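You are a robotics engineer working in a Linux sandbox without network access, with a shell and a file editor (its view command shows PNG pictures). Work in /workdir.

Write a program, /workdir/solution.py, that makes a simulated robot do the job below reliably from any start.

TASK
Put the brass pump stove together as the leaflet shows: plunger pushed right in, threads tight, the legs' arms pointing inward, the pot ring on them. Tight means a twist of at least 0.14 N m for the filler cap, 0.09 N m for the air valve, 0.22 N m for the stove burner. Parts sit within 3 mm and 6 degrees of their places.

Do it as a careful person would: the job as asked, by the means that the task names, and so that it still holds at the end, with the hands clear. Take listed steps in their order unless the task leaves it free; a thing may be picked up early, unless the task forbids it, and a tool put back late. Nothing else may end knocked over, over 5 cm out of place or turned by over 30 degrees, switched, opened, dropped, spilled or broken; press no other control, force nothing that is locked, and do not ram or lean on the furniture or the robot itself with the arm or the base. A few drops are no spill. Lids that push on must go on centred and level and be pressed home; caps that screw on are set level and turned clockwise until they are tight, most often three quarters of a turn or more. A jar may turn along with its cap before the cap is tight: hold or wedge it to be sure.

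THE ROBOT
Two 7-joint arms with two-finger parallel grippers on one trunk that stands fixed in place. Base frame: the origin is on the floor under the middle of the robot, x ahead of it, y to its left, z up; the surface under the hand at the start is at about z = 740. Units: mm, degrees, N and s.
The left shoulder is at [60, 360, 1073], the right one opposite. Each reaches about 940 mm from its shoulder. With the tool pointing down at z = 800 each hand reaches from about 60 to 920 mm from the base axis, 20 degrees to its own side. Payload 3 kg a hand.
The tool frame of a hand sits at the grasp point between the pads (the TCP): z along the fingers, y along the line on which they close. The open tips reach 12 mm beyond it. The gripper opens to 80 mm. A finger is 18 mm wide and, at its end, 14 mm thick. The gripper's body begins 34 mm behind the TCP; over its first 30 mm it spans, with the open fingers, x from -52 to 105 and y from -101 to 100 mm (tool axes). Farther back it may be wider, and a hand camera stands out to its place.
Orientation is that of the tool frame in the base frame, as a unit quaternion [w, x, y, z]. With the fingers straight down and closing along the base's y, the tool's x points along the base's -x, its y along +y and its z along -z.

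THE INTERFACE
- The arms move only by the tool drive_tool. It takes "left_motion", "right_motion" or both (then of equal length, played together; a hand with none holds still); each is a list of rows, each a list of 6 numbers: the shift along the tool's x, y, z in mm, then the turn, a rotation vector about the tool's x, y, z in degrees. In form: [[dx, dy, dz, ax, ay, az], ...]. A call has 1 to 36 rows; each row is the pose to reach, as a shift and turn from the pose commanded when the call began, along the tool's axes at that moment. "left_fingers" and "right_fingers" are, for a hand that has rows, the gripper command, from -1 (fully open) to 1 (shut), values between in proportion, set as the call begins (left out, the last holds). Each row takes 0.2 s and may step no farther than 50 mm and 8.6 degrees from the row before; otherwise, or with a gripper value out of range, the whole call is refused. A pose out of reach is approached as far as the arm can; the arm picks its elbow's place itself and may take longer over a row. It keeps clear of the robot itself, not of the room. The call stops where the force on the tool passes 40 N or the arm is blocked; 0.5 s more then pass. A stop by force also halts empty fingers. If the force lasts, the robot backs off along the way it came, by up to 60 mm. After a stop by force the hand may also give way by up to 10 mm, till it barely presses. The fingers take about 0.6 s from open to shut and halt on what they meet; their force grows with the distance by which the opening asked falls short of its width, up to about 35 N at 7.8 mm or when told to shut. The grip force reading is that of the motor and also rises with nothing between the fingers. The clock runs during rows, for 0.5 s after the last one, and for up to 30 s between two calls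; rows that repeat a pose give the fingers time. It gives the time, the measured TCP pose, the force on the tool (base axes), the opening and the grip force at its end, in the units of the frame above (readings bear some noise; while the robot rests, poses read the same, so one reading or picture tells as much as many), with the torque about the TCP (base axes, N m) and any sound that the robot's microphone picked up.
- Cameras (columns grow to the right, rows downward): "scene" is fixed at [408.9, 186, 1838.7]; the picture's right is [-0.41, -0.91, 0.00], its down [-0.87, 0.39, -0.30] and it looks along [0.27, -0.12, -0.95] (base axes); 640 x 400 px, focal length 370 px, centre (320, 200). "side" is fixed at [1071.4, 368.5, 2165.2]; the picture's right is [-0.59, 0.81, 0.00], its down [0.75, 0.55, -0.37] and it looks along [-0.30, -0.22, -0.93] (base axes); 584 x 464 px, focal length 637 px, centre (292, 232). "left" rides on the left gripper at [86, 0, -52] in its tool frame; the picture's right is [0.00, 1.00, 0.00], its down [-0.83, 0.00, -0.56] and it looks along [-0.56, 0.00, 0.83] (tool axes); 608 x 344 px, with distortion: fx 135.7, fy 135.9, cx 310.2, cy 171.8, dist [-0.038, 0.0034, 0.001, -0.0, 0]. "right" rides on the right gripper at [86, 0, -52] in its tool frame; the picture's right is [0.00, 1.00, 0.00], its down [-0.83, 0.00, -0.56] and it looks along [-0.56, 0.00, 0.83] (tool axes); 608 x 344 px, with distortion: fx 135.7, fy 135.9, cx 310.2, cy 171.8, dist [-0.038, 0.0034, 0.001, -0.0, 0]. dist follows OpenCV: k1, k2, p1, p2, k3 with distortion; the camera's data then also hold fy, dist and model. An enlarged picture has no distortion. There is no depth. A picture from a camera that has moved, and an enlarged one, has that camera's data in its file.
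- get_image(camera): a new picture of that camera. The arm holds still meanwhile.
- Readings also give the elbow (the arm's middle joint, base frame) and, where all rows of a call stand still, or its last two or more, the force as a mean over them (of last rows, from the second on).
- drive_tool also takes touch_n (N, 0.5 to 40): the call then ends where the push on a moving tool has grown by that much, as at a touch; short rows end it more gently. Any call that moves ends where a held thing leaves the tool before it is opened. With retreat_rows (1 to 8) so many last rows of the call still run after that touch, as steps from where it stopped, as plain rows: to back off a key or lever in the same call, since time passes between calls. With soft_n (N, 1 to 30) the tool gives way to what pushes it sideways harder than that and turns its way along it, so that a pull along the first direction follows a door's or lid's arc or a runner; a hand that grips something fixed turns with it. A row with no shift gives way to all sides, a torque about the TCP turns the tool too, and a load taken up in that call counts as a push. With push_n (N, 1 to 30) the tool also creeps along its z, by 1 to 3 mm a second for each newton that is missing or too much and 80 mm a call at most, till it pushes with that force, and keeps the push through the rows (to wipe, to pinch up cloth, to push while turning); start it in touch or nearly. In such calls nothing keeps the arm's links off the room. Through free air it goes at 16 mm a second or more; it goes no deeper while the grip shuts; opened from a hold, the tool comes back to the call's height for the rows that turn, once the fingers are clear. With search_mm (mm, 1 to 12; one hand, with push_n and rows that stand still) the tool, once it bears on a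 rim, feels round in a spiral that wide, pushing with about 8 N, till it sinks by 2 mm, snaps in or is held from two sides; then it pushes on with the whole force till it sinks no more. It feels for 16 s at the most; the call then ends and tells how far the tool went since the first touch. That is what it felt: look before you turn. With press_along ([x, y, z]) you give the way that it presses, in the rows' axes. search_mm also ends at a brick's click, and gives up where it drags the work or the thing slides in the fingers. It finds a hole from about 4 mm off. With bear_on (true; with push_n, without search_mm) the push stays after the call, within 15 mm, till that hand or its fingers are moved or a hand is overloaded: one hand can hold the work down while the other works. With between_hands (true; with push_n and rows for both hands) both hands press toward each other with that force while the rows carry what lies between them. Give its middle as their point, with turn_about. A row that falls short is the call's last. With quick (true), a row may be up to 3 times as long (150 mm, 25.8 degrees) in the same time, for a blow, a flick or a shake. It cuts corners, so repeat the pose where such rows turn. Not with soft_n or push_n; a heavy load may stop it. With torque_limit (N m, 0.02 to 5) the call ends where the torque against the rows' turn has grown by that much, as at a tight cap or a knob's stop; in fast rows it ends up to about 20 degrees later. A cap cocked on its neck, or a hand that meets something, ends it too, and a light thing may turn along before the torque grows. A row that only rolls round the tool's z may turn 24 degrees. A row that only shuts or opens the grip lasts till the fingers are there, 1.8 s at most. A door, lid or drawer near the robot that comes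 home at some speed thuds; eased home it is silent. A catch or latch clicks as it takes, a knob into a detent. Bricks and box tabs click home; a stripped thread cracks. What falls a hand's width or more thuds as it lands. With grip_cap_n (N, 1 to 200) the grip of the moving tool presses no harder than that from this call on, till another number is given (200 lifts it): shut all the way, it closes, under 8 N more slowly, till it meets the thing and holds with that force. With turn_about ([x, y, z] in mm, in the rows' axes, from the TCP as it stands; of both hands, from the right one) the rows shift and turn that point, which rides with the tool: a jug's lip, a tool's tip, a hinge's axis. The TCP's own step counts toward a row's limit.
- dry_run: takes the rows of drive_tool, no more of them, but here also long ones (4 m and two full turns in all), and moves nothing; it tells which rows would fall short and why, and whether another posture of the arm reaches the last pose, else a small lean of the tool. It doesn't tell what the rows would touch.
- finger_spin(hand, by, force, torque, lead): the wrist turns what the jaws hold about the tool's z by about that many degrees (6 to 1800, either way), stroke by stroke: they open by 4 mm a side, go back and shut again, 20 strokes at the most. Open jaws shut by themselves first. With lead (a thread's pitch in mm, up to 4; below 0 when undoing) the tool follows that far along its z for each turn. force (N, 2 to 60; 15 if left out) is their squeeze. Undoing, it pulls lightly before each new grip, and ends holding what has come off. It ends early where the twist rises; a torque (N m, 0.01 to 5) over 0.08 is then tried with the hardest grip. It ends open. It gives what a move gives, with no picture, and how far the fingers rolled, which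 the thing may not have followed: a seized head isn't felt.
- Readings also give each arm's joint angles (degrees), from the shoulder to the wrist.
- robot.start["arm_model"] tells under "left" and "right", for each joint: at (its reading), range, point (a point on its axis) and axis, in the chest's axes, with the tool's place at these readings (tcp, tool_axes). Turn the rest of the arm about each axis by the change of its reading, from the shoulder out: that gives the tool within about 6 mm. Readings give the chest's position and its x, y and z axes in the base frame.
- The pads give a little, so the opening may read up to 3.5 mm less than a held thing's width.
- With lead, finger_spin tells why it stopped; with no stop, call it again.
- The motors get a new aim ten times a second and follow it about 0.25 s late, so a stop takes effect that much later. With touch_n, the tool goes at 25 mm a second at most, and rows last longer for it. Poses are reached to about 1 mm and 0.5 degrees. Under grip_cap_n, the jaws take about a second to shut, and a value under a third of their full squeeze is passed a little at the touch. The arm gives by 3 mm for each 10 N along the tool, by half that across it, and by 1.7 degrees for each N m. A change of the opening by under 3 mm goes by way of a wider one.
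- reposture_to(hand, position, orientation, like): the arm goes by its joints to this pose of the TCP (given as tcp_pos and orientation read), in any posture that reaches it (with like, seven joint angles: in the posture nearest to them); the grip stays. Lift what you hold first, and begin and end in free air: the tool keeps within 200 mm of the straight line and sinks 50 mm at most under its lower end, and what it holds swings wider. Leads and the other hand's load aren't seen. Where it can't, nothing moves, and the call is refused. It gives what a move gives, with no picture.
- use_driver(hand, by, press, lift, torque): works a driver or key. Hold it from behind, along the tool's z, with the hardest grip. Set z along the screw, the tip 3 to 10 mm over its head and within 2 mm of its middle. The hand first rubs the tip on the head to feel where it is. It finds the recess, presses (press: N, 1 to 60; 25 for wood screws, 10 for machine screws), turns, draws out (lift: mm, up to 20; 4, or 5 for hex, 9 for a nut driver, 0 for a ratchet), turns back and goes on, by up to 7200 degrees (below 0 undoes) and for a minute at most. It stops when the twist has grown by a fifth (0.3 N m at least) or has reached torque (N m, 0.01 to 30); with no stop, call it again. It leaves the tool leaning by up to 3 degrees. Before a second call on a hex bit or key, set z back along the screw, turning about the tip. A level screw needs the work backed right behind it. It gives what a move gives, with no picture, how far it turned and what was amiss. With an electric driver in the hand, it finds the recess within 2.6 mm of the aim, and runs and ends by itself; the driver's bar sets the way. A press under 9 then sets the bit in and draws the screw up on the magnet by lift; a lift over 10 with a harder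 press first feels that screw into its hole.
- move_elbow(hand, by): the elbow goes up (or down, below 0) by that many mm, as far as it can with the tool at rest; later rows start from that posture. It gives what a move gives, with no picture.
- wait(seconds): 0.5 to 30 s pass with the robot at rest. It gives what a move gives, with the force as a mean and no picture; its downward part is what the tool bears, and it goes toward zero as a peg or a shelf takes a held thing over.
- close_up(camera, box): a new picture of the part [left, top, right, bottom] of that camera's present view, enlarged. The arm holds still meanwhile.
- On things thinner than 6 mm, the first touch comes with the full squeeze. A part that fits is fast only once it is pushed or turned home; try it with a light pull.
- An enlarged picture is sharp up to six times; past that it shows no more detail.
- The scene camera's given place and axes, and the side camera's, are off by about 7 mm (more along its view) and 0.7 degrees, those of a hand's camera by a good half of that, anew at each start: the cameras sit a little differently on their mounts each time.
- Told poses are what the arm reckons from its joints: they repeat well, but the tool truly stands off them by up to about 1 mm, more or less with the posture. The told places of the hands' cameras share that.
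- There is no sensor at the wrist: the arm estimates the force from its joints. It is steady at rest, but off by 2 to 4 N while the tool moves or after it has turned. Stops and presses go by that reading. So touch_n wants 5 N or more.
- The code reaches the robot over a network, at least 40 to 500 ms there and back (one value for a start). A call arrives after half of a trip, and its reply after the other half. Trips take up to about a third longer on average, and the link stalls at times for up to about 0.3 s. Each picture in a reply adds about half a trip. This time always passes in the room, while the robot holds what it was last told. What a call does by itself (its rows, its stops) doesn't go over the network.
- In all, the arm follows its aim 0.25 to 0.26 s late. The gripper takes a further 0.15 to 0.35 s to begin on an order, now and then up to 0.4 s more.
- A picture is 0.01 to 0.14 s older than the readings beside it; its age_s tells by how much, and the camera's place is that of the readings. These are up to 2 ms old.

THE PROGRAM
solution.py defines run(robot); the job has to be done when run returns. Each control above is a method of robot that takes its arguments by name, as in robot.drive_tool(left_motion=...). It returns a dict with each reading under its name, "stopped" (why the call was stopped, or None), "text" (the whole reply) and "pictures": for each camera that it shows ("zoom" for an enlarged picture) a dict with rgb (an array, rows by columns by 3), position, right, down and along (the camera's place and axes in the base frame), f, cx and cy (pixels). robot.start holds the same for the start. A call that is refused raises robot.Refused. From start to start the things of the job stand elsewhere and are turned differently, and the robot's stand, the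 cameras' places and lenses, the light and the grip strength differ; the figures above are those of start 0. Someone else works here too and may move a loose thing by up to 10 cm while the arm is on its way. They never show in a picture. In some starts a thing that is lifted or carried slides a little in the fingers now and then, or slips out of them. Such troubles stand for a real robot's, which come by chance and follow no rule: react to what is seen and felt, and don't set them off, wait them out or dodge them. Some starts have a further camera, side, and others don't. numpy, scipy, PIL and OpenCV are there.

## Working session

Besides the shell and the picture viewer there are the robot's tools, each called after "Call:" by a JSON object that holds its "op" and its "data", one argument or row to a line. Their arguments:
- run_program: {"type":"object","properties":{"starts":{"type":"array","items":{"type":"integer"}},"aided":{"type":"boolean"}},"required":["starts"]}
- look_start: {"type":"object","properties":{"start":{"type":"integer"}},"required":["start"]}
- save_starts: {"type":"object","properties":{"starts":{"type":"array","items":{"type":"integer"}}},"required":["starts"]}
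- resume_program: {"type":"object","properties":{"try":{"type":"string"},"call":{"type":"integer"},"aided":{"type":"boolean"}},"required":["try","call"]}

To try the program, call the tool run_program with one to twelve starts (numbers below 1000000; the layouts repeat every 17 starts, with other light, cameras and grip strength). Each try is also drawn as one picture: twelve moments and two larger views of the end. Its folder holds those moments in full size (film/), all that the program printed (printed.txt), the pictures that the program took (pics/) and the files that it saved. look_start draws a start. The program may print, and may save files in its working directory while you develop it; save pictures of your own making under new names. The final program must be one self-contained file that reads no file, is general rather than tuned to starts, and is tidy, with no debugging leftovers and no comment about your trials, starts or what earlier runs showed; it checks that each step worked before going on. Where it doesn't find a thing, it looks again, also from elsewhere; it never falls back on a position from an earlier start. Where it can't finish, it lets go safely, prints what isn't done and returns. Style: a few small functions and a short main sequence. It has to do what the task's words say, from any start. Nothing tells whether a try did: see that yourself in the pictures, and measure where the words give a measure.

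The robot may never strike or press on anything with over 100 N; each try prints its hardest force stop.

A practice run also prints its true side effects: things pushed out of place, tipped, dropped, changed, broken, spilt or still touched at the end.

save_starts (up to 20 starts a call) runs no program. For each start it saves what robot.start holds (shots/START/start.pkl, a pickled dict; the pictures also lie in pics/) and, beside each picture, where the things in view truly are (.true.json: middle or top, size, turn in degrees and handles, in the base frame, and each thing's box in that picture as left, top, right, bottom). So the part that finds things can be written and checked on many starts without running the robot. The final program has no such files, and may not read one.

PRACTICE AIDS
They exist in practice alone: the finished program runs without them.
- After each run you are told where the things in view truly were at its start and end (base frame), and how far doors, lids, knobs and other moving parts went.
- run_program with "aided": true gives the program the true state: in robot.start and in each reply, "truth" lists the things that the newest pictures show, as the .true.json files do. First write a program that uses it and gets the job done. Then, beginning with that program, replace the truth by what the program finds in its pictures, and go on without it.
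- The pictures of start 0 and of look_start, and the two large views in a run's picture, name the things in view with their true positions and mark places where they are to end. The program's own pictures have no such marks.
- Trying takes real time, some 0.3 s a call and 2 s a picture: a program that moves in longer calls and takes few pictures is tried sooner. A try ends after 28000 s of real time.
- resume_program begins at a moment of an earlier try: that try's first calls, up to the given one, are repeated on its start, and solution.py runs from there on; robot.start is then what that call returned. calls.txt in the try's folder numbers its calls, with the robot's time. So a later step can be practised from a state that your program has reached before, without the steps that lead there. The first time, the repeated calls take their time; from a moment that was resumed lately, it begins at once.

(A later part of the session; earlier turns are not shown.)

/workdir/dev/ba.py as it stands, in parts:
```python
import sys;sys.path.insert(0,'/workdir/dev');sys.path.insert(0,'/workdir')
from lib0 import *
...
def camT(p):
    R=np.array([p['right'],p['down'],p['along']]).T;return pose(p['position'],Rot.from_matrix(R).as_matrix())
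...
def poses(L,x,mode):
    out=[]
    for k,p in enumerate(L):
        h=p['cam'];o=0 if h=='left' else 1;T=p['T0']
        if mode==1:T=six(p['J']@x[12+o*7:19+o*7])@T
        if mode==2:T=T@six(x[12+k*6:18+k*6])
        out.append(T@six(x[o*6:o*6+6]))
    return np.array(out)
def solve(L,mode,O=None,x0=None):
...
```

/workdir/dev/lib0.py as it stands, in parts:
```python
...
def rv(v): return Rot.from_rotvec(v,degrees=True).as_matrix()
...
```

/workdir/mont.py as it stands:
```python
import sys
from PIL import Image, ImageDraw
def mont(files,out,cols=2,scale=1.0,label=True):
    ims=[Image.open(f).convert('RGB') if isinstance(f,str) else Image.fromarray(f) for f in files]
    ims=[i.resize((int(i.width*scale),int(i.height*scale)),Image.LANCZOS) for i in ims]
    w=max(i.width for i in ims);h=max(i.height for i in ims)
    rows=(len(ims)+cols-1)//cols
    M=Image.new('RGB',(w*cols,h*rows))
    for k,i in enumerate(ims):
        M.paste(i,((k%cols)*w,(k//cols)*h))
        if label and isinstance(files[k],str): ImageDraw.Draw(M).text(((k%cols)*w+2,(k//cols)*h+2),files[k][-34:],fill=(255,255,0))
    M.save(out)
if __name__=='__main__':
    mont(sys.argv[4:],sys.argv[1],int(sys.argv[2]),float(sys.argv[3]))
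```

Call:
{"op": "run_program", "data": {
  "starts": [15,12,16],
  "aided": true
}}

```text
start 15: the program ran to its end; ended at 167 s after 131 calls; force stops 3, the hardest at 44 N; side effects: none; picture: runs/005_start15/film.png
truly, at the start (base frame, mm): brass stove tank middle [816.0, 99.0, 798.0], turned -180.0 degrees; pump plunger middle [651.0, -206.0, 773.0], turned -180.0 degrees; spirit dish middle [601.0, 275.0, 746.0], turned 73.0 degrees; flame ring middle [730.0, -200.0, 761.0], turned -90.0 degrees; flame spreader middle [868.0, -60.0, 748.0], turned 152.0 degrees; stove leg middle [824.0, -180.0, 838.0], turned 0.0 degrees; stove leg middle [824.0, -240.0, 838.0], turned 0.0 degrees; stove leg middle [824.0, -300.0, 838.0], turned 0.0 degrees; pot ring middle [827.0, 407.0, 768.0], turned -88.0 degrees; filler cap middle [643.0, 176.0, 751.0], turned 41.0 degrees; air valve middle [604.0, 527.0, 754.0], turned 24.0 degrees; stove burner middle [582.0, -37.0, 774.0], turned 2.0 degrees; burner board middle [745.0, -200.0, 761.0], turned -90.0 degrees; grate board middle [782.0, 405.0, 752.0], turned -88.0 degrees
truly, at the end (base frame, mm): brass stove tank middle [816.0, 99.0, 798.0], turned -180.0 degrees; pump plunger middle [651.0, -206.0, 773.0], turned -180.0 degrees; spirit dish middle [623.0, 234.0, 746.0], turned 74.0 degrees; flame ring middle [730.0, -200.0, 761.0], turned -90.0 degrees; flame spreader middle [868.0, -60.0, 748.0], turned 152.0 degrees; stove leg middle [824.0, -180.0, 838.0], turned 0.0 degrees; stove leg middle [824.0, -240.0, 838.0], turned 0.0 degrees; stove leg middle [824.0, -300.0, 838.0], turned 0.0 degrees; pot ring middle [827.0, 407.0, 768.0], turned -88.0 degrees; filler cap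 middle [643.0, 176.0, 751.0], turned 41.0 degrees; air valve middle [604.0, 527.0, 754.0], turned 24.0 degrees; stove burner middle [582.0, -37.0, 774.0], turned 2.0 degrees; burner board middle [745.0, -200.0, 761.0], turned -90.0 degrees
move right [ 400. -450. 1100.] stopped in row 7 (right hand): the force on the tool passed its limit at 40 N (the readings are from after the stop); the commanded pose is now the measured one [ 11.3 -20.4  -5.3]
move left [ 690.   20. 1050.] None [ 1.8 -1.7 -0. ]
move right [ 700. -450. 1100.] stopped in row 7 (right hand): the force on the tool passed its limit at 40 N (the readings are from after the stop); the commanded pose is now the measured one [  3.1 -16.2  -1.6]
move right [ 450. -450. 1050.] stopped in row 9 (right hand): the force on the tool passed its limit at 44 N (the readings are from after the stop); the commanded pose is now the measured one [ 11.8 -18.9   0.4]
move left [ 450.  450. 1050.] None [-1.1  0.6  1.6]
move right [ 544. -206.  819.] None [26.5  1.   6.5]
move right [ 450. -450. 1050.] stopped in row 7 (right hand): the arm was blocked (forearm on something outside); the commanded pose is now the measured one [ 31.4 -75.2  -3.1]
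move left [ 550.  275. 1050.] None [-1.1  1.7  0.3]
move right [ 544. -200.  810.] None [35.4 -0.7 14.1]
move right [ 544. -300.  890.] stopped in row 1 (right hand): the arm was blocked (forearm on something outside); the commanded pose is now the measured one [90.6  1.  67.6]
move right [ 550. -300. 1050.] stopped in row 2 (right hand): the arm was blocked (forearm on something outside); the commanded pose is now the measured one [  2.   -2.6 -65.3]
move right [ 450. -450. 1050.] stopped in row 2 (right hand): the arm was blocked (forearm on something outside); the commanded pose is now the measured one [  91.1 -151.7 -113.3]
move right [ 450. -450. 1050.] stopped in row 2 (right hand): the arm was blocked (forearm on something outside); the commanded pose is now the measured one [  90.4 -151.7 -112.9]
move left [ 550.  176. 1050.] None [-1.8 -1.6  0.2]
move right [ 450. -450. 1050.] stopped in row 2 (right hand): the arm was blocked (forearm on something outside); the commanded pose is now the measured one [  89.9 -152.6 -112.4]
move left [ 550.  527. 1050.] None [-1.   2.  -0.5]
real 105.5027334690094

start 12: the program ran to its end; ended at 201 s after 141 calls; force stops 0; side effects: none; picture: runs/005_start12/film.png
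truly, at the start (base frame, mm): brass stove tank middle [790.0, -69.0, 798.0], turned 179.0 degrees; pump plunger middle [651.0, -306.0, 773.0], turned -180.0 degrees; spirit dish middle [638.0, -40.0, 746.0], turned 133.0 degrees; flame ring middle [721.0, -214.0, 761.0], turned -161.0 degrees; flame spreader middle [713.0, -451.0, 748.0], turned 118.0 degrees; stove leg middle [824.0, -280.0, 838.0], turned 0.0 degrees; stove leg middle [824.0, -340.0, 838.0], turned 0.0 degrees; stove leg middle [824.0, -400.0, 838.0], turned 0.0 degrees; pot ring middle [830.0, 156.0, 758.0], turned 165.0 degrees; filler cap middle [692.0, 447.0, 751.0], turned -60.0 degrees; air valve middle [704.0, 212.0, 766.0], turned -22.0 degrees; stove burner middle [635.0, -88.0, 774.0], turned -108.0 degrees; burner board middle [745.0, -300.0, 761.0], turned -90.0 degrees; grate board middle [761.0, 281.0, 752.0], turned -89.0 degrees
truly, at the end (base frame, mm): brass stove tank middle [790.0, -69.0, 798.0], turned 179.0 degrees; pump plunger middle [651.0, -306.0, 773.0], turned -180.0 degrees; spirit dish middle [638.0, -40.0, 746.0], turned 133.0 degrees; flame ring middle [721.0, -214.0, 761.0], turned -161.0 degrees; flame spreader middle [713.0, -451.0, 748.0], turned 118.0 degrees; stove leg middle [824.0, -280.0, 838.0], turned 0.0 degrees; stove leg middle [824.0, -340.0, 838.0], turned 0.0 degrees; stove leg middle [824.0, -400.0, 838.0], turned 0.0 degrees; pot ring middle [830.0, 156.0, 758.0], turned 165.0 degrees; filler cap middle [692.0, 447.0, 751.0], turned -60.0 degrees; air valve middle [704.0, 212.0, 766.0], turned -22.0 degrees; stove burner middle [635.0, -88.0, 774.0], turned -108.0 degrees; grate board middle [761.0, 281.0, 752.0], turned -89.0 degrees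; burner board middle [745.0, -300.0, 761.0], turned -90.0 degrees
row 2 (right hand): the arm was blocked (forearm on something outside); the commanded pose is now the measured one [ 81.6 -40.9 -80.1]
move left [666. 456. 883.] stopped in row 2 (left hand): the arm was blocked (forearm on something outside); the commanded pose is now the measured one [-111.   304.6   49.2]
move left [611. 447. 859.] stopped in row 2 (left hand): the arm was blocked (forearm on something outside); the commanded pose is now the measured one [-57.9 295.5  22.5]
move left [574. 447. 853.] stopped in row 2 (left hand): the arm was blocked; the commanded pose is now the measured one [-28.6 295.9  -1.3]
move left [544. 447. 798.] stopped in row 2 (left hand): the arm was blocked (forearm on something outside); the commanded pose is now the measured one [ 31.6 296.8  10.9]
move left [574. 447. 853.] stopped in row 2 (left hand): the arm was blocked (forearm on something outside); the commanded pose is now the measured one [-29.  298.9  -2.4]
move left [ 550.  447. 1050.] stopped in row 2 (left hand): the arm was blocked; the commanded pose is now the measured one [-159.5  297.2 -152.5]
move right [ 450. -450. 1050.] stopped in row 2 (right hand): the arm was blocked (forearm on something outside); the commanded pose is now the measured one [ 72.6 -36.1 -64.6]
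move left [678. 221. 898.] stopped in row 2 (left hand): the arm was blocked (forearm on something outside); the commanded pose is now the measured one [-134.2   81.7   50.5]
move left [623. 212. 874.] stopped in row 2 (left hand): the arm was blocked (forearm on something outside); the commanded pose is now the measured one [-77.7  69.8  25.1]
move left [575. 212. 873.] stopped in row 2 (left hand): the arm was blocked (forearm on something outside); the commanded pose is now the measured one [-42.7  68.8  -7.8]
move left [544. 212. 814.] stopped in row 2 (left hand): the arm was blocked (forearm on something outside); the commanded pose is now the measured one [20.9 68.4 10.9]
move left [575. 212. 873.] stopped in row 2 (left hand): the arm was blocked (forearm on something outside); the commanded pose is now the measured one [-42.7  70.4  -7.7]
move left [ 550.  212. 1050.] stopped in row 2 (left hand): the arm was blocked; the commanded pose is now the measured one [-150.4   66.3 -149.5]
move left [ 450.  450. 1050.] stopped in row 2 (left hand): the arm was blocked (forearm on something outside); the commanded pose is now the measured one [ -69.8  297.3 -235.4]
real 114.61672568321228

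start 16: the program ran to its end; ended at 199 s after 133 calls; force stops 0; side effects: none; picture: runs/005_start16/film.png
truly, at the start (base frame, mm): brass stove tank middle [800.0, -11.0, 798.0], turned 20.0 degrees; pump plunger middle [664.0, -311.0, 773.0], turned 174.0 degrees; spirit dish middle [620.0, 193.0, 758.0], turned 38.0 degrees; flame ring middle [744.0, -313.0, 761.0], turned -96.0 degrees; flame spreader middle [817.0, -483.0, 748.0], turned -92.0 degrees; stove leg middle [839.0, -302.0, 838.0], turned -6.0 degrees; stove leg middle [833.0, -362.0, 838.0], turned -6.0 degrees; stove leg middle [827.0, -422.0, 838.0], turned -6.0 degrees; pot ring middle [802.0, 262.0, 768.0], turned -97.0 degrees; filler cap middle [691.0, 440.0, 751.0], turned 48.0 degrees; air valve middle [573.0, 88.0, 754.0], turned 65.0 degrees; stove burner middle [667.0, -415.0, 786.0], turned 79.0 degrees; grate board middle [757.0, 268.0, 752.0], turned -97.0 degrees; burner board middle [758.0, -315.0, 761.0], turned -96.0 degrees
truly, at the end (base frame, mm): brass stove tank middle [800.0, -11.0, 798.0], turned 20.0 degrees; pump plunger middle [664.0, -311.0, 773.0], turned 174.0 degrees; spirit dish middle [620.0, 193.0, 758.0], turned 38.0 degrees; flame ring middle [744.0, -313.0, 761.0], turned -96.0 degrees; flame spreader middle [817.0, -483.0, 748.0], turned -92.0 degrees; stove leg middle [839.0, -302.0, 838.0], turned -6.0 degrees; stove leg middle [833.0, -362.0, 838.0], turned -6.0 degrees; stove leg middle [827.0, -422.0, 838.0], turned -6.0 degrees; pot ring middle [802.0, 262.0, 768.0], turned -97.0 degrees; filler cap middle [691.0, 440.0, 751.0], turned 48.0 degrees; air valve middle [573.0, 88.0, 754.0], turned 65.0 degrees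; stove burner middle [667.0, -415.0, 786.0], turned 79.0 degrees; burner board middle [758.0, -315.0, 761.0], turned -96.0 degrees
move left [ 690.   20. 1050.] None [ 0.6  0.4 -2. ]
move left [ 400.  450. 1100.] None [-0.5  2.5 -0.1]
move right [ 690.  -20. 1050.] None [ 1.9  0.8 -1.2]
move right [ 544. -311.  819.] None [33.5 -0.3 11.6]
move left [544. 193. 803.] None [21.4  0.6  2.2]
move right [ 718. -322.  893.] None [-0.3  2.1  2.2]
move right [ 544. -422.  890.] stopped in row 1 (right hand): the arm was blocked (forearm on something outside); the commanded pose is now the measured one [92.1  1.6 67.7]
move right [ 587. -422.  997.] stopped in row 1 (right hand): the arm was blocked (forearm on something outside); the commanded pose is now the measured one [-0.1 -1.7  0.2]
move right [ 550. -422. 1050.] stopped in row 2 (right hand): the arm was blocked (forearm on something outside); the commanded pose is now the measured one [  7.   -2.2 -58.4]
move right [ 450. -450. 1050.] stopped in row 2 (right hand): the arm was blocked (forearm on something outside); the commanded pose is now the measured one [ 89.9 -27.2 -87.7]
move right [ 450. -450. 1050.] stopped in row 2 (right hand): the arm was blocked (forearm on something outside); the commanded pose is now the measured one [ 88.5 -27.2 -84.2]
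move right [ 450. -450. 1050.] stopped in row 3 (right hand): the arm was blocked; the commanded pose is now the measured one [ 77.1 -23.1 -66. ]
move right [ 641. -424.  918.] stopped in row 4 (right hand): the arm was blocked; the commanded pose is now the measured one [-28.1  -4.8  35. ]
move right [ 544. -415.  832.] stopped in row 3 (right hand): the arm was blocked (forearm on something outside); the commanded pose is now the measured one [ 32.1 -15.7  11.7]
real 116.99432468414307
```

```bash
cd /workdir; grep -m3 stopped runs/005_start12/printed.txt; python3 mont.py v/a.png 3 1 runs/005_start15/film/0[0368]* runs/005_start15/pics/000_{right,left}.png runs/005_start12/film/{06,11}* runs/005_start16/film/11*
```

```text
move right [ 544. -400.  890.] stopped in row 1 (right hand): the arm was blocked (forearm on something outside); the commanded pose is now the measured one [89.6 -0.9 67. ]
move right [ 550. -400. 1050.] stopped in row 2 (right hand): the arm was blocked (forearm on something outside); the commanded pose is now the measured one [  5.4   0.  -62.3]
move right [ 450. -450. 1050.] stopped in row 2 (right hand): the arm was blocked (forearm on something outside); the commanded pose is now the measured one [ 87.9 -45.6 -96. ]
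```

View /workdir/v/a.png

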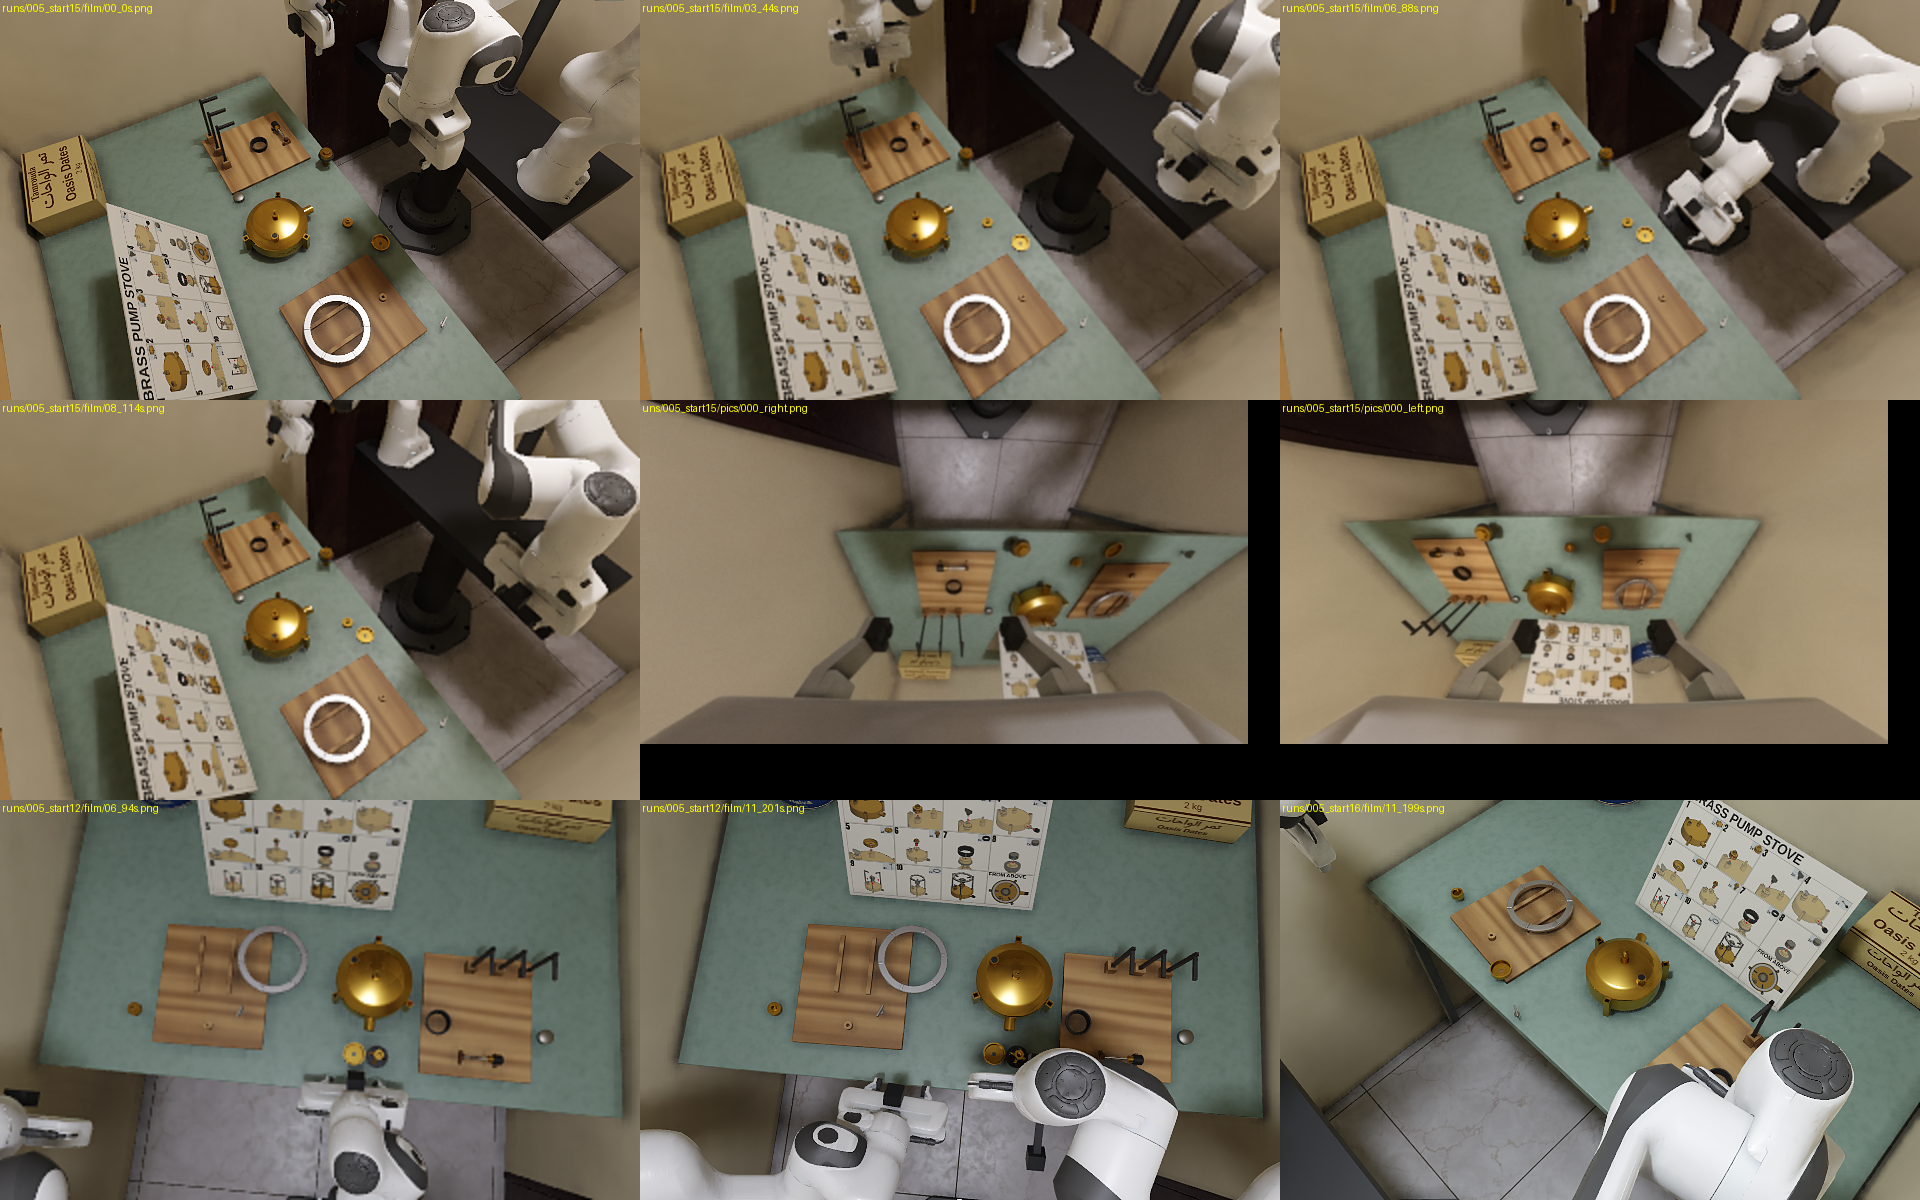

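```bash
cd /workdir; cat > /tmp/a.py <<'E'
import sys;sys.path.insert(0,'dev')
from ba import *
np.set_printoptions(suppress=True,linewidth=200)
for s in (15,12,16):
    A=pickle.load(open(f'runs/005_start{s}/log.pkl','rb'))
    L=[p for p in A if p['tag']!='fing']
    x,O=solve(L,0)
    for p in A:p['T0']=camT(p)
    for p,T in zip(A,poses(A,x,0)):p['T']=T;p['x']=x[:6] if p['cam']=='left' else x[6:]
    pickle.dump(A,open(f'runs/005_start{s}/cal.pkl','wb'))
    print([(i,p['tag'][-7:],int(np.degrees(np.arcsin(-p['along'][2])))) for i,p in enumerate(A) if p['tag'] not in('fing','cal')])
E
OMP_NUM_THREADS=1 python3 /tmp/a.py
```

```text
0 2163 med 0.191 [-2.78 -2.19  2.69  0.48 -0.16 -0.24  0.32 -2.06  4.67 -0.13  0.86  0.01] sd [0.14 0.12 0.08 0.01 0.01 0.01 0.18 0.15 0.12 0.01 0.01 0.01]
[(22, 've tank', 39), (23, 've tank', 59), (24, 've tank', 2), (25, 'plunger', 60), (26, 'plunger', 34), (27, 'plunger', 15), (28, 'it dish', 60), (29, 'it dish', 34), (30, 'it dish', 2), (31, 'me ring', 59), (32, 'me ring', 34), (33, 'me ring', 13), (34, 'ove leg', 40), (35, 'ove leg', 59), (36, 'ove leg', 25), (37, 'ove leg', 25), (38, 'ot ring', 39), (39, 'ot ring', 60), (40, 'ot ring', 2), (41, 'ler cap', 59), (42, 'ler cap', 35), (43, 'ler cap', 2), (44, 'r valve', 60), (45, 'r valve', 34), (46, 'r valve', 2), (47, ' burner', 60), (48, ' burner', 34), (49, ' burner', 2)]
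0 1990 med 0.203 [-3.51  0.71  1.28  0.56  0.12 -0.31 -0.74 -3.36  3.59  0.12 -0.17 -0.39] sd [0.19 0.13 0.12 0.01 0.02 0.01 0.16 0.13 0.14 0.01 0.01 0.01]
[(22, 've tank', 40), (23, 've tank', 59), (24, 've tank', 2), (25, 'plunger', 60), (26, 'plunger', 34), (27, 'plunger', 18), (28, 'it dish', 59), (29, 'it dish', 35), (30, 'it dish', 2), (31, 'me ring', 59), (32, 'me ring', 35), (33, 'me ring', 14), (34, 'preader', 60), (35, 'preader', 35), (36, 'preader', 1), (37, 'ove leg', 40), (38, 'ove leg', 60), (39, 'ove leg', 24), (40, 'ove leg', 24), (41, 'ot ring', 40), (42, 'ot ring', 60), (43, 'ot ring', 2), (44, 'ler cap', 6), (45, 'ler cap', 7), (46, 'ler cap', 7), (47, 'r valve', 8), (48, 'r valve', 9), (49, 'r valve', 10), (50, ' burner', 60), (51, ' burner', 34), (52, ' burner', 2)]
0 1546 med 0.168 [-4.01  3.56 -1.43 -0.41  0.13  0.13  0.9  -2.28 -8.6   0.12 -0.07  0.02] sd [0.18 0.16 0.13 0.02 0.02 0.01 0.14 0.13 0.09 0.01 0.01 0.01]
[(22, 've tank', 39), (23, 've tank', 60), (24, 've tank', 2), (25, 'plunger', 60), (26, 'plunger', 35), (27, 'plunger', 18), (28, 'it dish', 60), (29, 'it dish', 34), (30, 'it dish', 15), (31, 'me ring', 60), (32, 'me ring', 35), (33, 'preader', 59), (34, 'preader', 35), (35, 'ove leg', 40), (36, 'ove leg', 59), (37, 'ove leg', 24), (38, 'ove leg', 24), (39, 'ot ring', 40), (40, 'ot ring', 59), (41, 'ot ring', 2), (42, 'ler cap', 59), (43, 'ler cap', 34), (44, 'ler cap', 2), (45, 'r valve', 60), (46, 'r valve', 35), (47, 'r valve', 1), (48, ' burner', 52), (49, ' burner', 35), (50, ' burner', 18)]
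```

```bash
cd /workdir; cat > dev/rect.py <<'E'
import sys;sys.path.insert(0,'/workdir/dev');sys.path.insert(0,'/workdir')
from lib0 import *
from mont import mont
def rect(p,O,ex,ey,xr,yr,W=640,step=5,gam=.7):
    s=W/(xr[1]-xr[0]);H=int(s*(yr[1]-yr[0]))
    X,Y=np.meshgrid(xr[0]+np.arange(W)/s,yr[1]-np.arange(H)/s)
    P=np.array(O)+X[...,None]*np.array(ex)+Y[...,None]*np.array(ey)
    c=(P-p['T'][:3,3])@p['T'][:3,:3];u=(c[...,:2]/c[...,2:]*p['f']+[p['cx']-.5,p['cy']-.5]).astype('f4')
    im=cv2.remap(p['rgb'],u,None,cv2.INTER_CUBIC);im=(255*(im/255)**gam).astype('u1');g=im.copy()
    for x in range(int(np.ceil(xr[0]/step))*step,int(xr[1])+1,step):
        a=int(round((x-xr[0])*s));cv2.line(g,(a,0),(a,H),(0,0,255));cv2.putText(im,str(x),(a+1,H-3),0,.38,(255,255,255));cv2.putText(g,str(x),(a+1,H-3),0,.38,(255,255,255))
    for y in range(int(np.ceil(yr[0]/step))*step,int(yr[1])+1,step):
        a=int(round((yr[1]-y)*s));cv2.line(g,(0,a),(W,a),(0,0,255));cv2.putText(im,str(y),(1,a-2),0,.38,(255,255,255));cv2.putText(g,str(y),(1,a-2),0,.38,(255,255,255))
    return cv2.addWeighted(im,.75,g,.25,0)
D={s:pickle.load(open(f'/workdir/runs/005_start{s}/cal.pkl','rb')) for s in(15,12,16)}
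E
cat > /tmp/a.py <<'E'
import sys;sys.path.insert(0,'dev')
from rect import *
Y=[0,-1,0];Z=[0,0,1]
mont([rect(D[15][43],[643,176,740],Y,Z,(-20,20),(-4,28)),rect(D[16][44],[691,440,740],Y,Z,(-20,20),(-4,28)),rect(D[16][47],[573,88,740],[-.423,-.906,0],Z,(-20,20),(-2,31)),
rect(D[15][46],[604,527,740],Y,Z,(-20,20),(-2,31)),rect(D[12][30],[638,-40,740],Y,Z,(-28,28),(-10,25)),rect(D[12][36],[713,-451,740],Y,Z,(-20,20),(-5,25))],'v/a.png',3)
mont([rect(D[15][49],[582,-37,740],Y,Z,(-32,32),(-4,72)),rect(D[12][52],[635,-88,740],Y,Z,(-32,32),(-4,72)),rect(D[15][24],[824,99,740],Y,Z,(-90,30),(-10,125),step=10)],'v/b.png',3)
mont([(255*(D[s][i]['rgb'][::-1,::-1]/255)**.7).astype('u1') for s,i in[(15,41),(16,42),(16,43),(16,45),(12,28),(12,50),(12,31),(12,33),(12,35),(12,25),(12,27),(12,42)]],'v/c.png',3)
E
python3 /tmp/a.py
```

```text
(no output)
```

View /workdir/v/a.png

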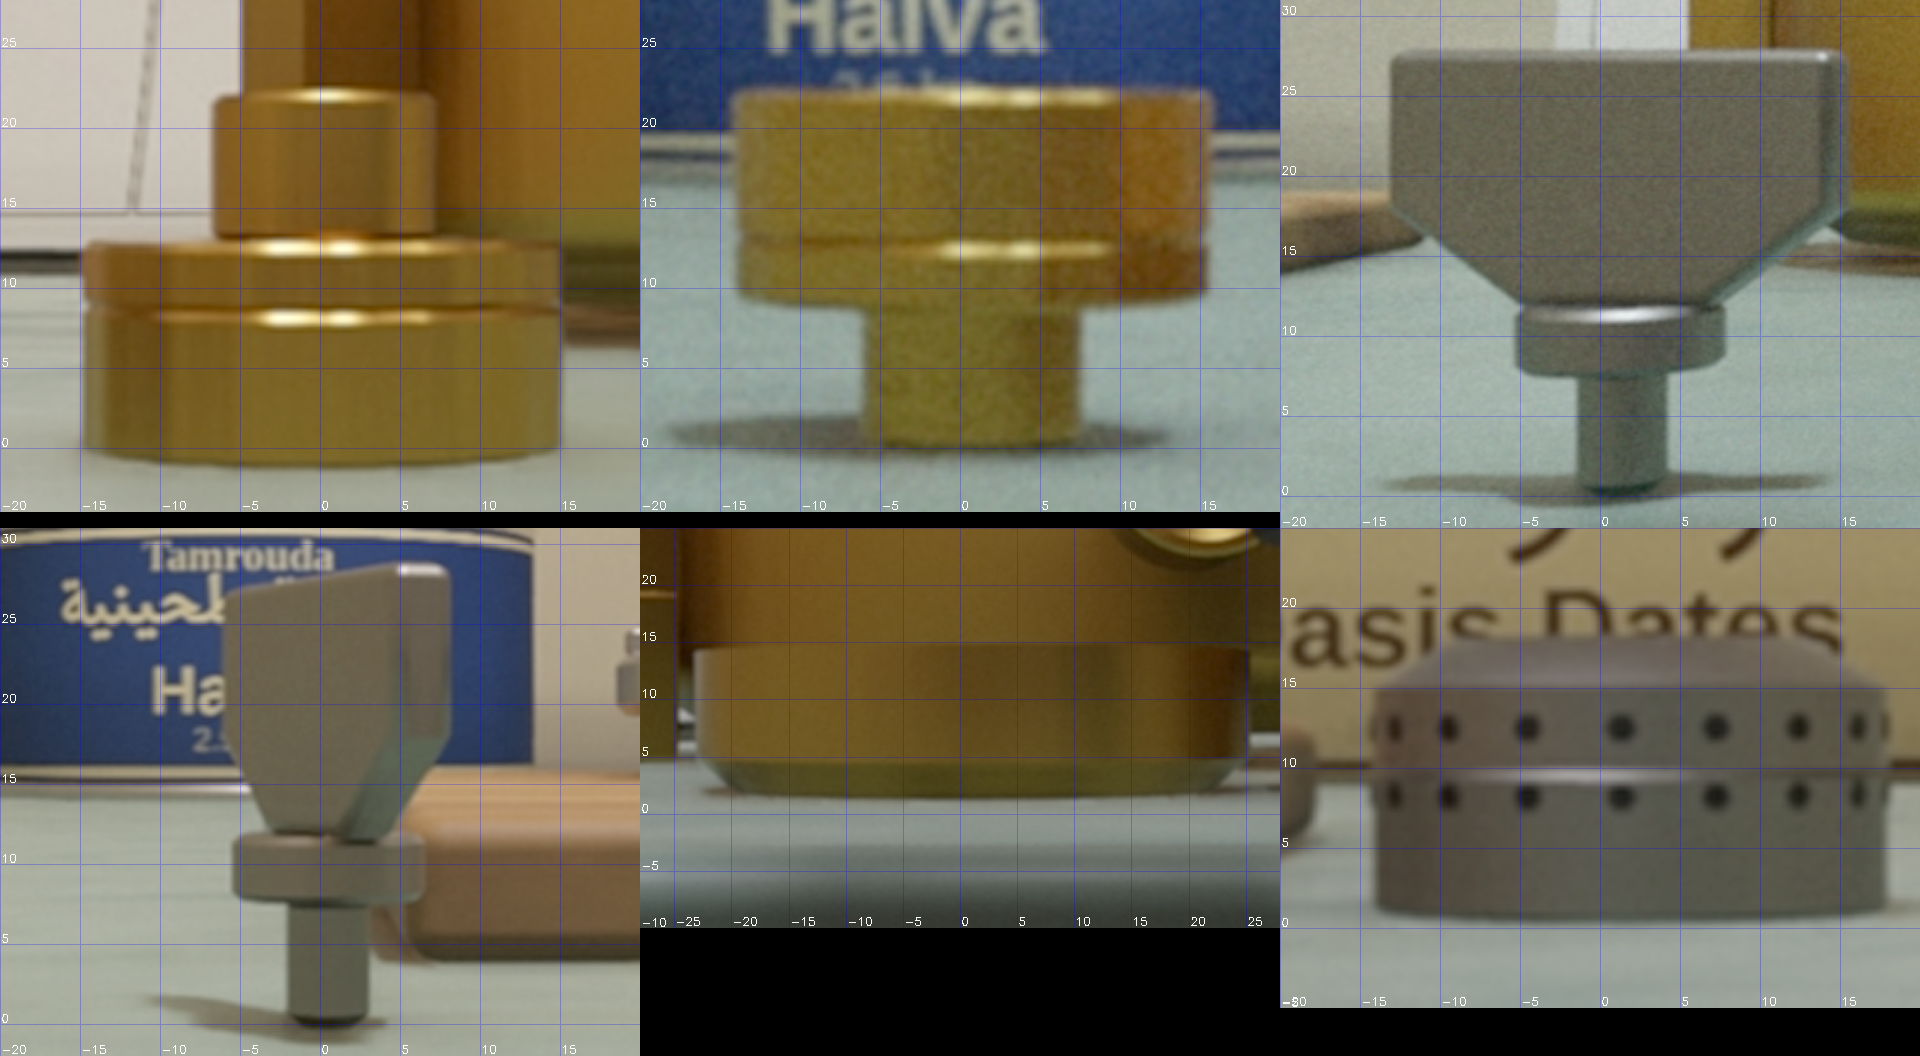

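View /workdir/v/b.png

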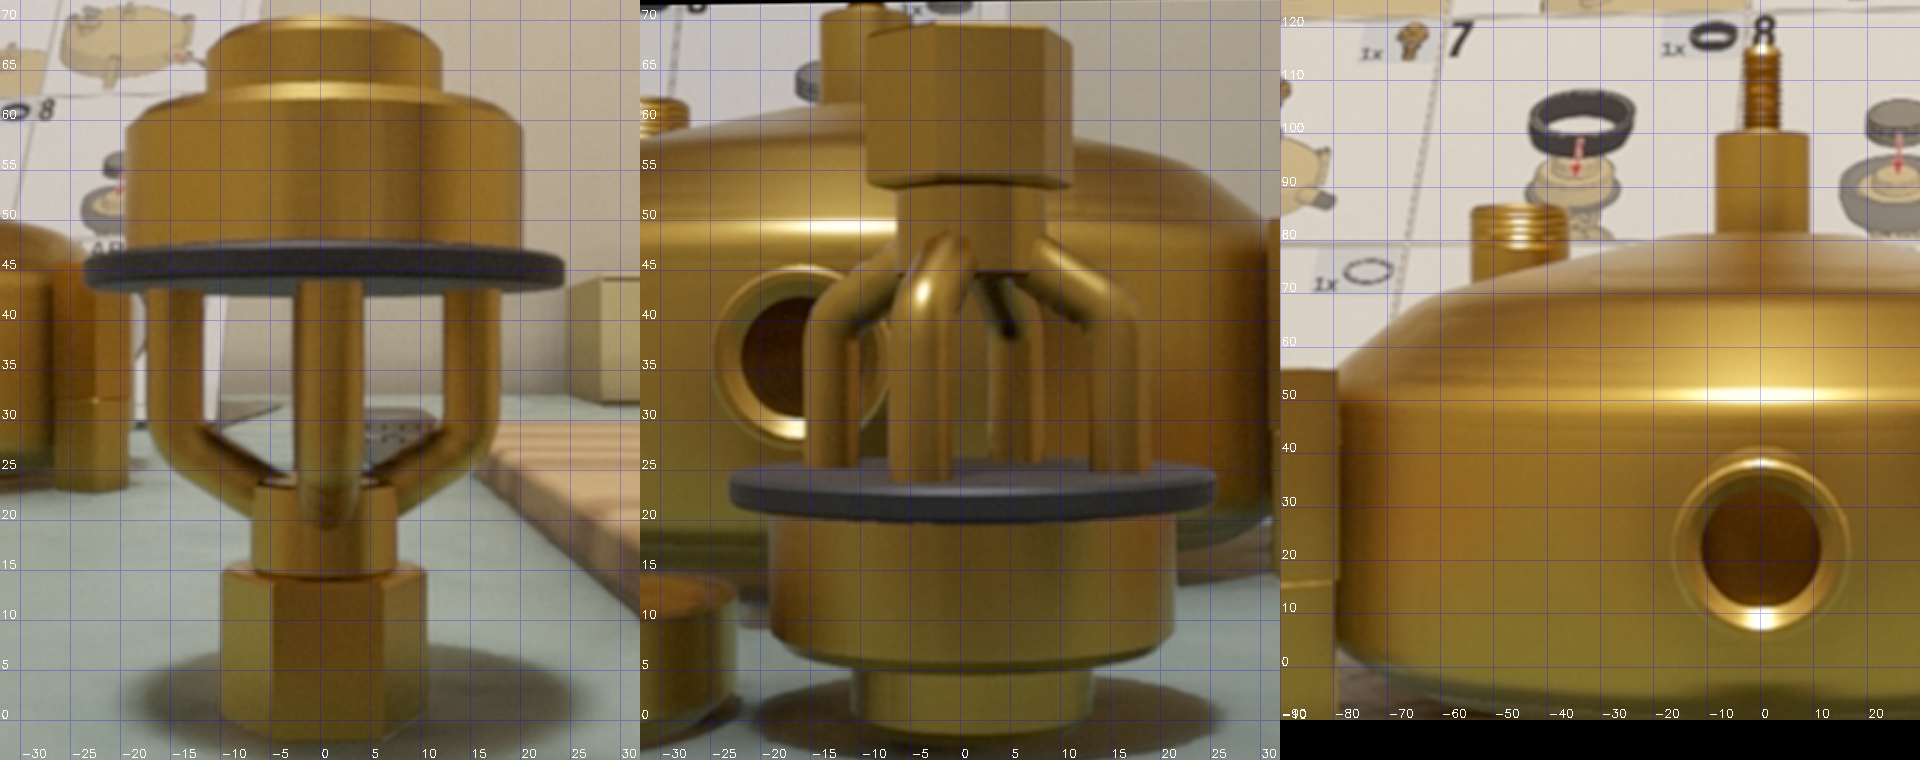

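View /workdir/v/c.png

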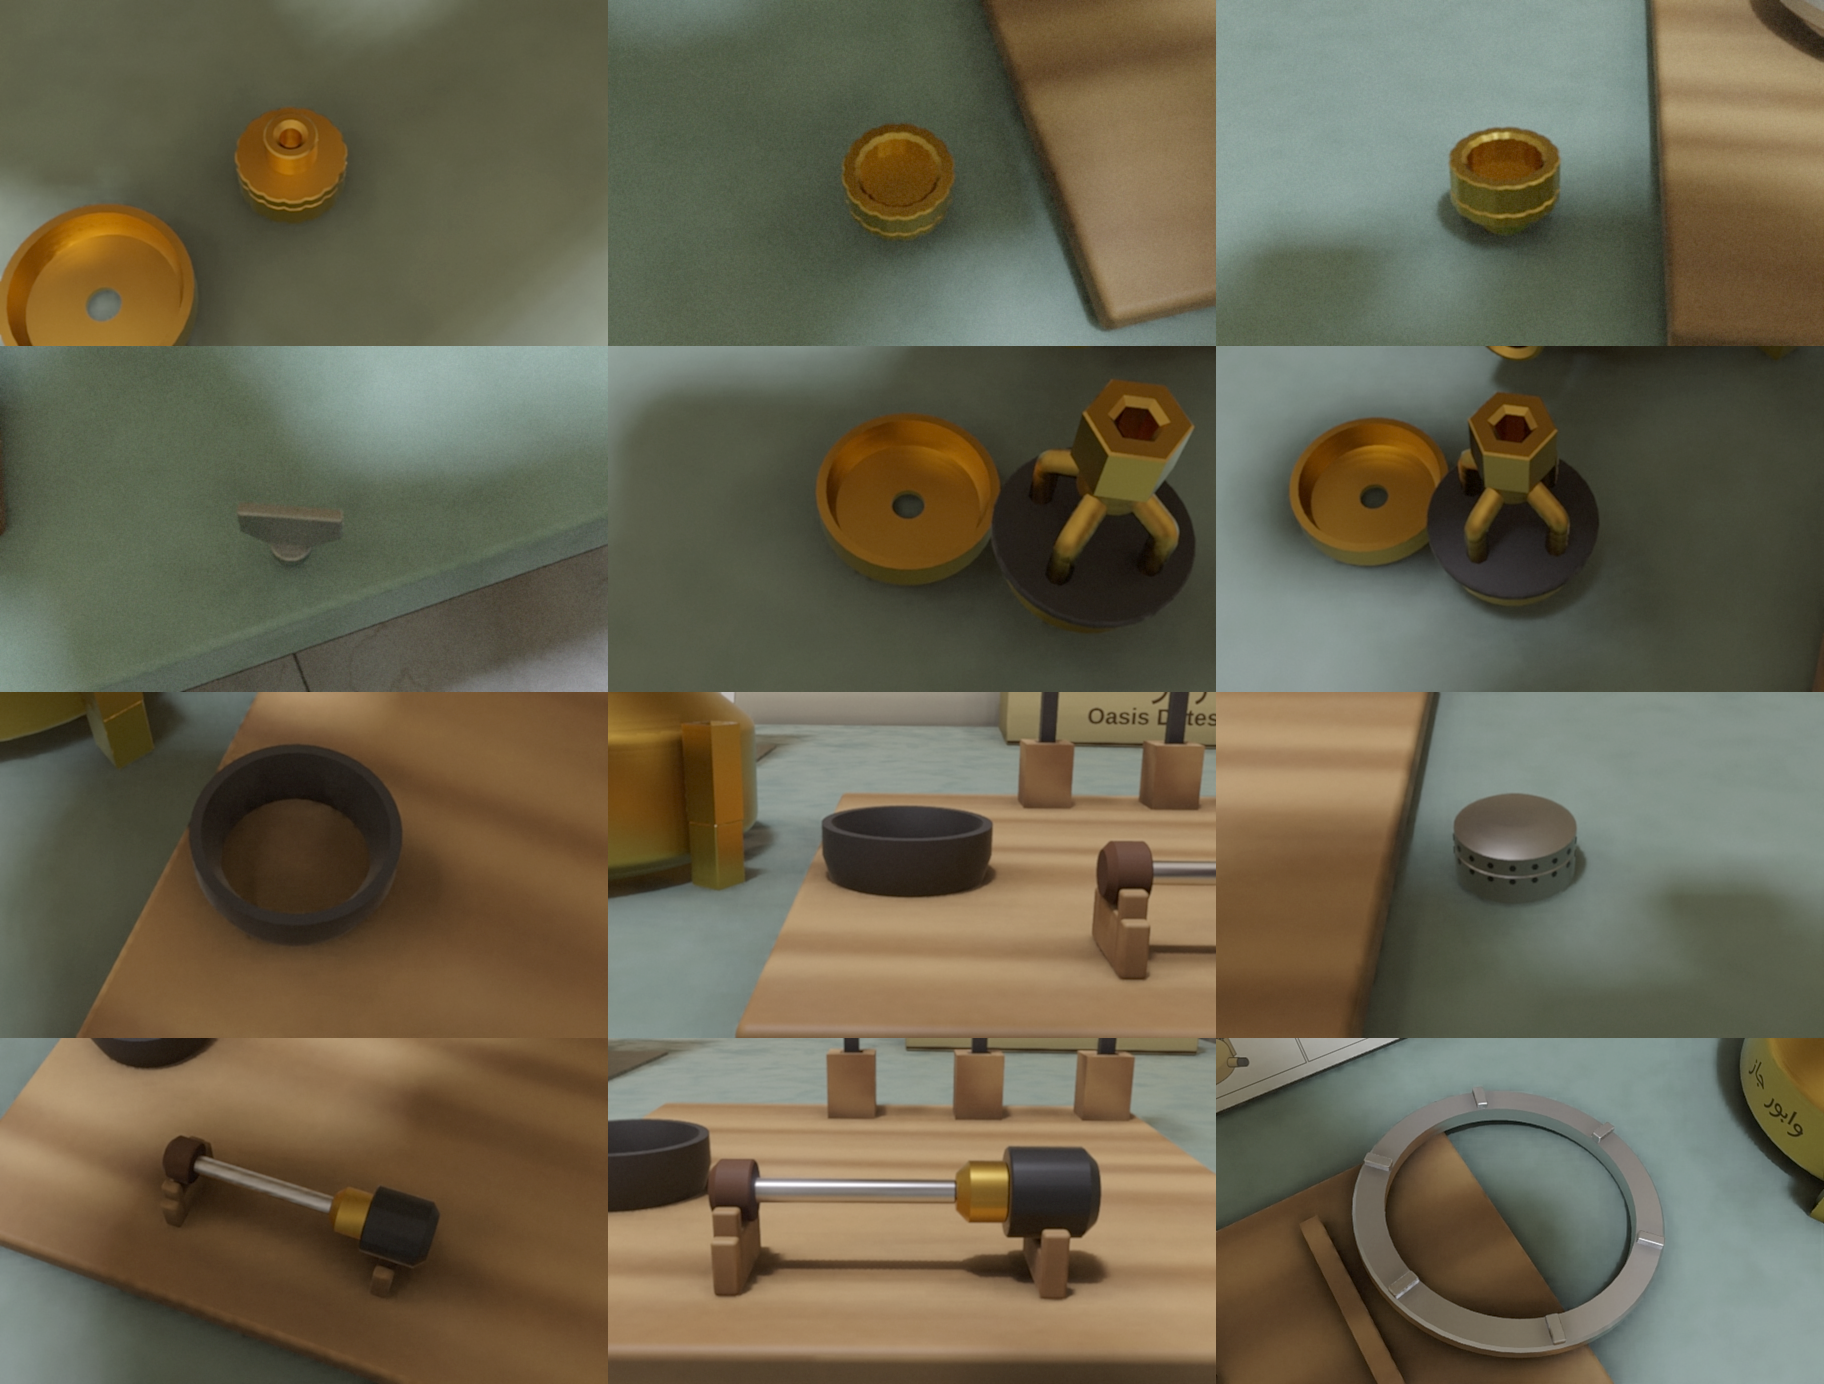

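```bash
cd /workdir; cat > /tmp/a.py <<'E'
import sys;sys.path.insert(0,'dev')
from rect import *
X=[1,0,0];Y=[0,-1,0];Z=[0,0,1]
L=[p for p in pickle.load(open('runs/004_start11/cal.pkl','rb')) if p['tag']=='tank']
R=rv([0,0,-3]);O=np.array([698.5,-1.7,740])
mont([rect(L[4],O+[0,0,56],R[:,0],R[:,1],(-110,115),(-100,100),step=10),rect(L[20],O,R[:,0],Z,(-110,115),(-40,150),step=10),rect(D[15][39],[827,407,772],Y,X,(-90,90),(-80,80),step=10),
rect(D[12][27],[651,-306,773],Y,Z,(-50,50),(-30,20)),rect(D[12][33],[721,-214,752],Y,Z,(-35,35),(-10,30)),rect(D[15][40],[827,407,752],Y,Z,(-85,5),(-15,35))],'v/a.png',3)
mont([(255*(D[s][i]['rgb'][::-1,::-1]/255)**.7).astype('u1') for s,i in[(12,37),(12,38),(12,40),(12,43),(16,41),(16,39)]],'v/c.png',3)
E
python3 /tmp/a.py
```

```text
(no output)
```

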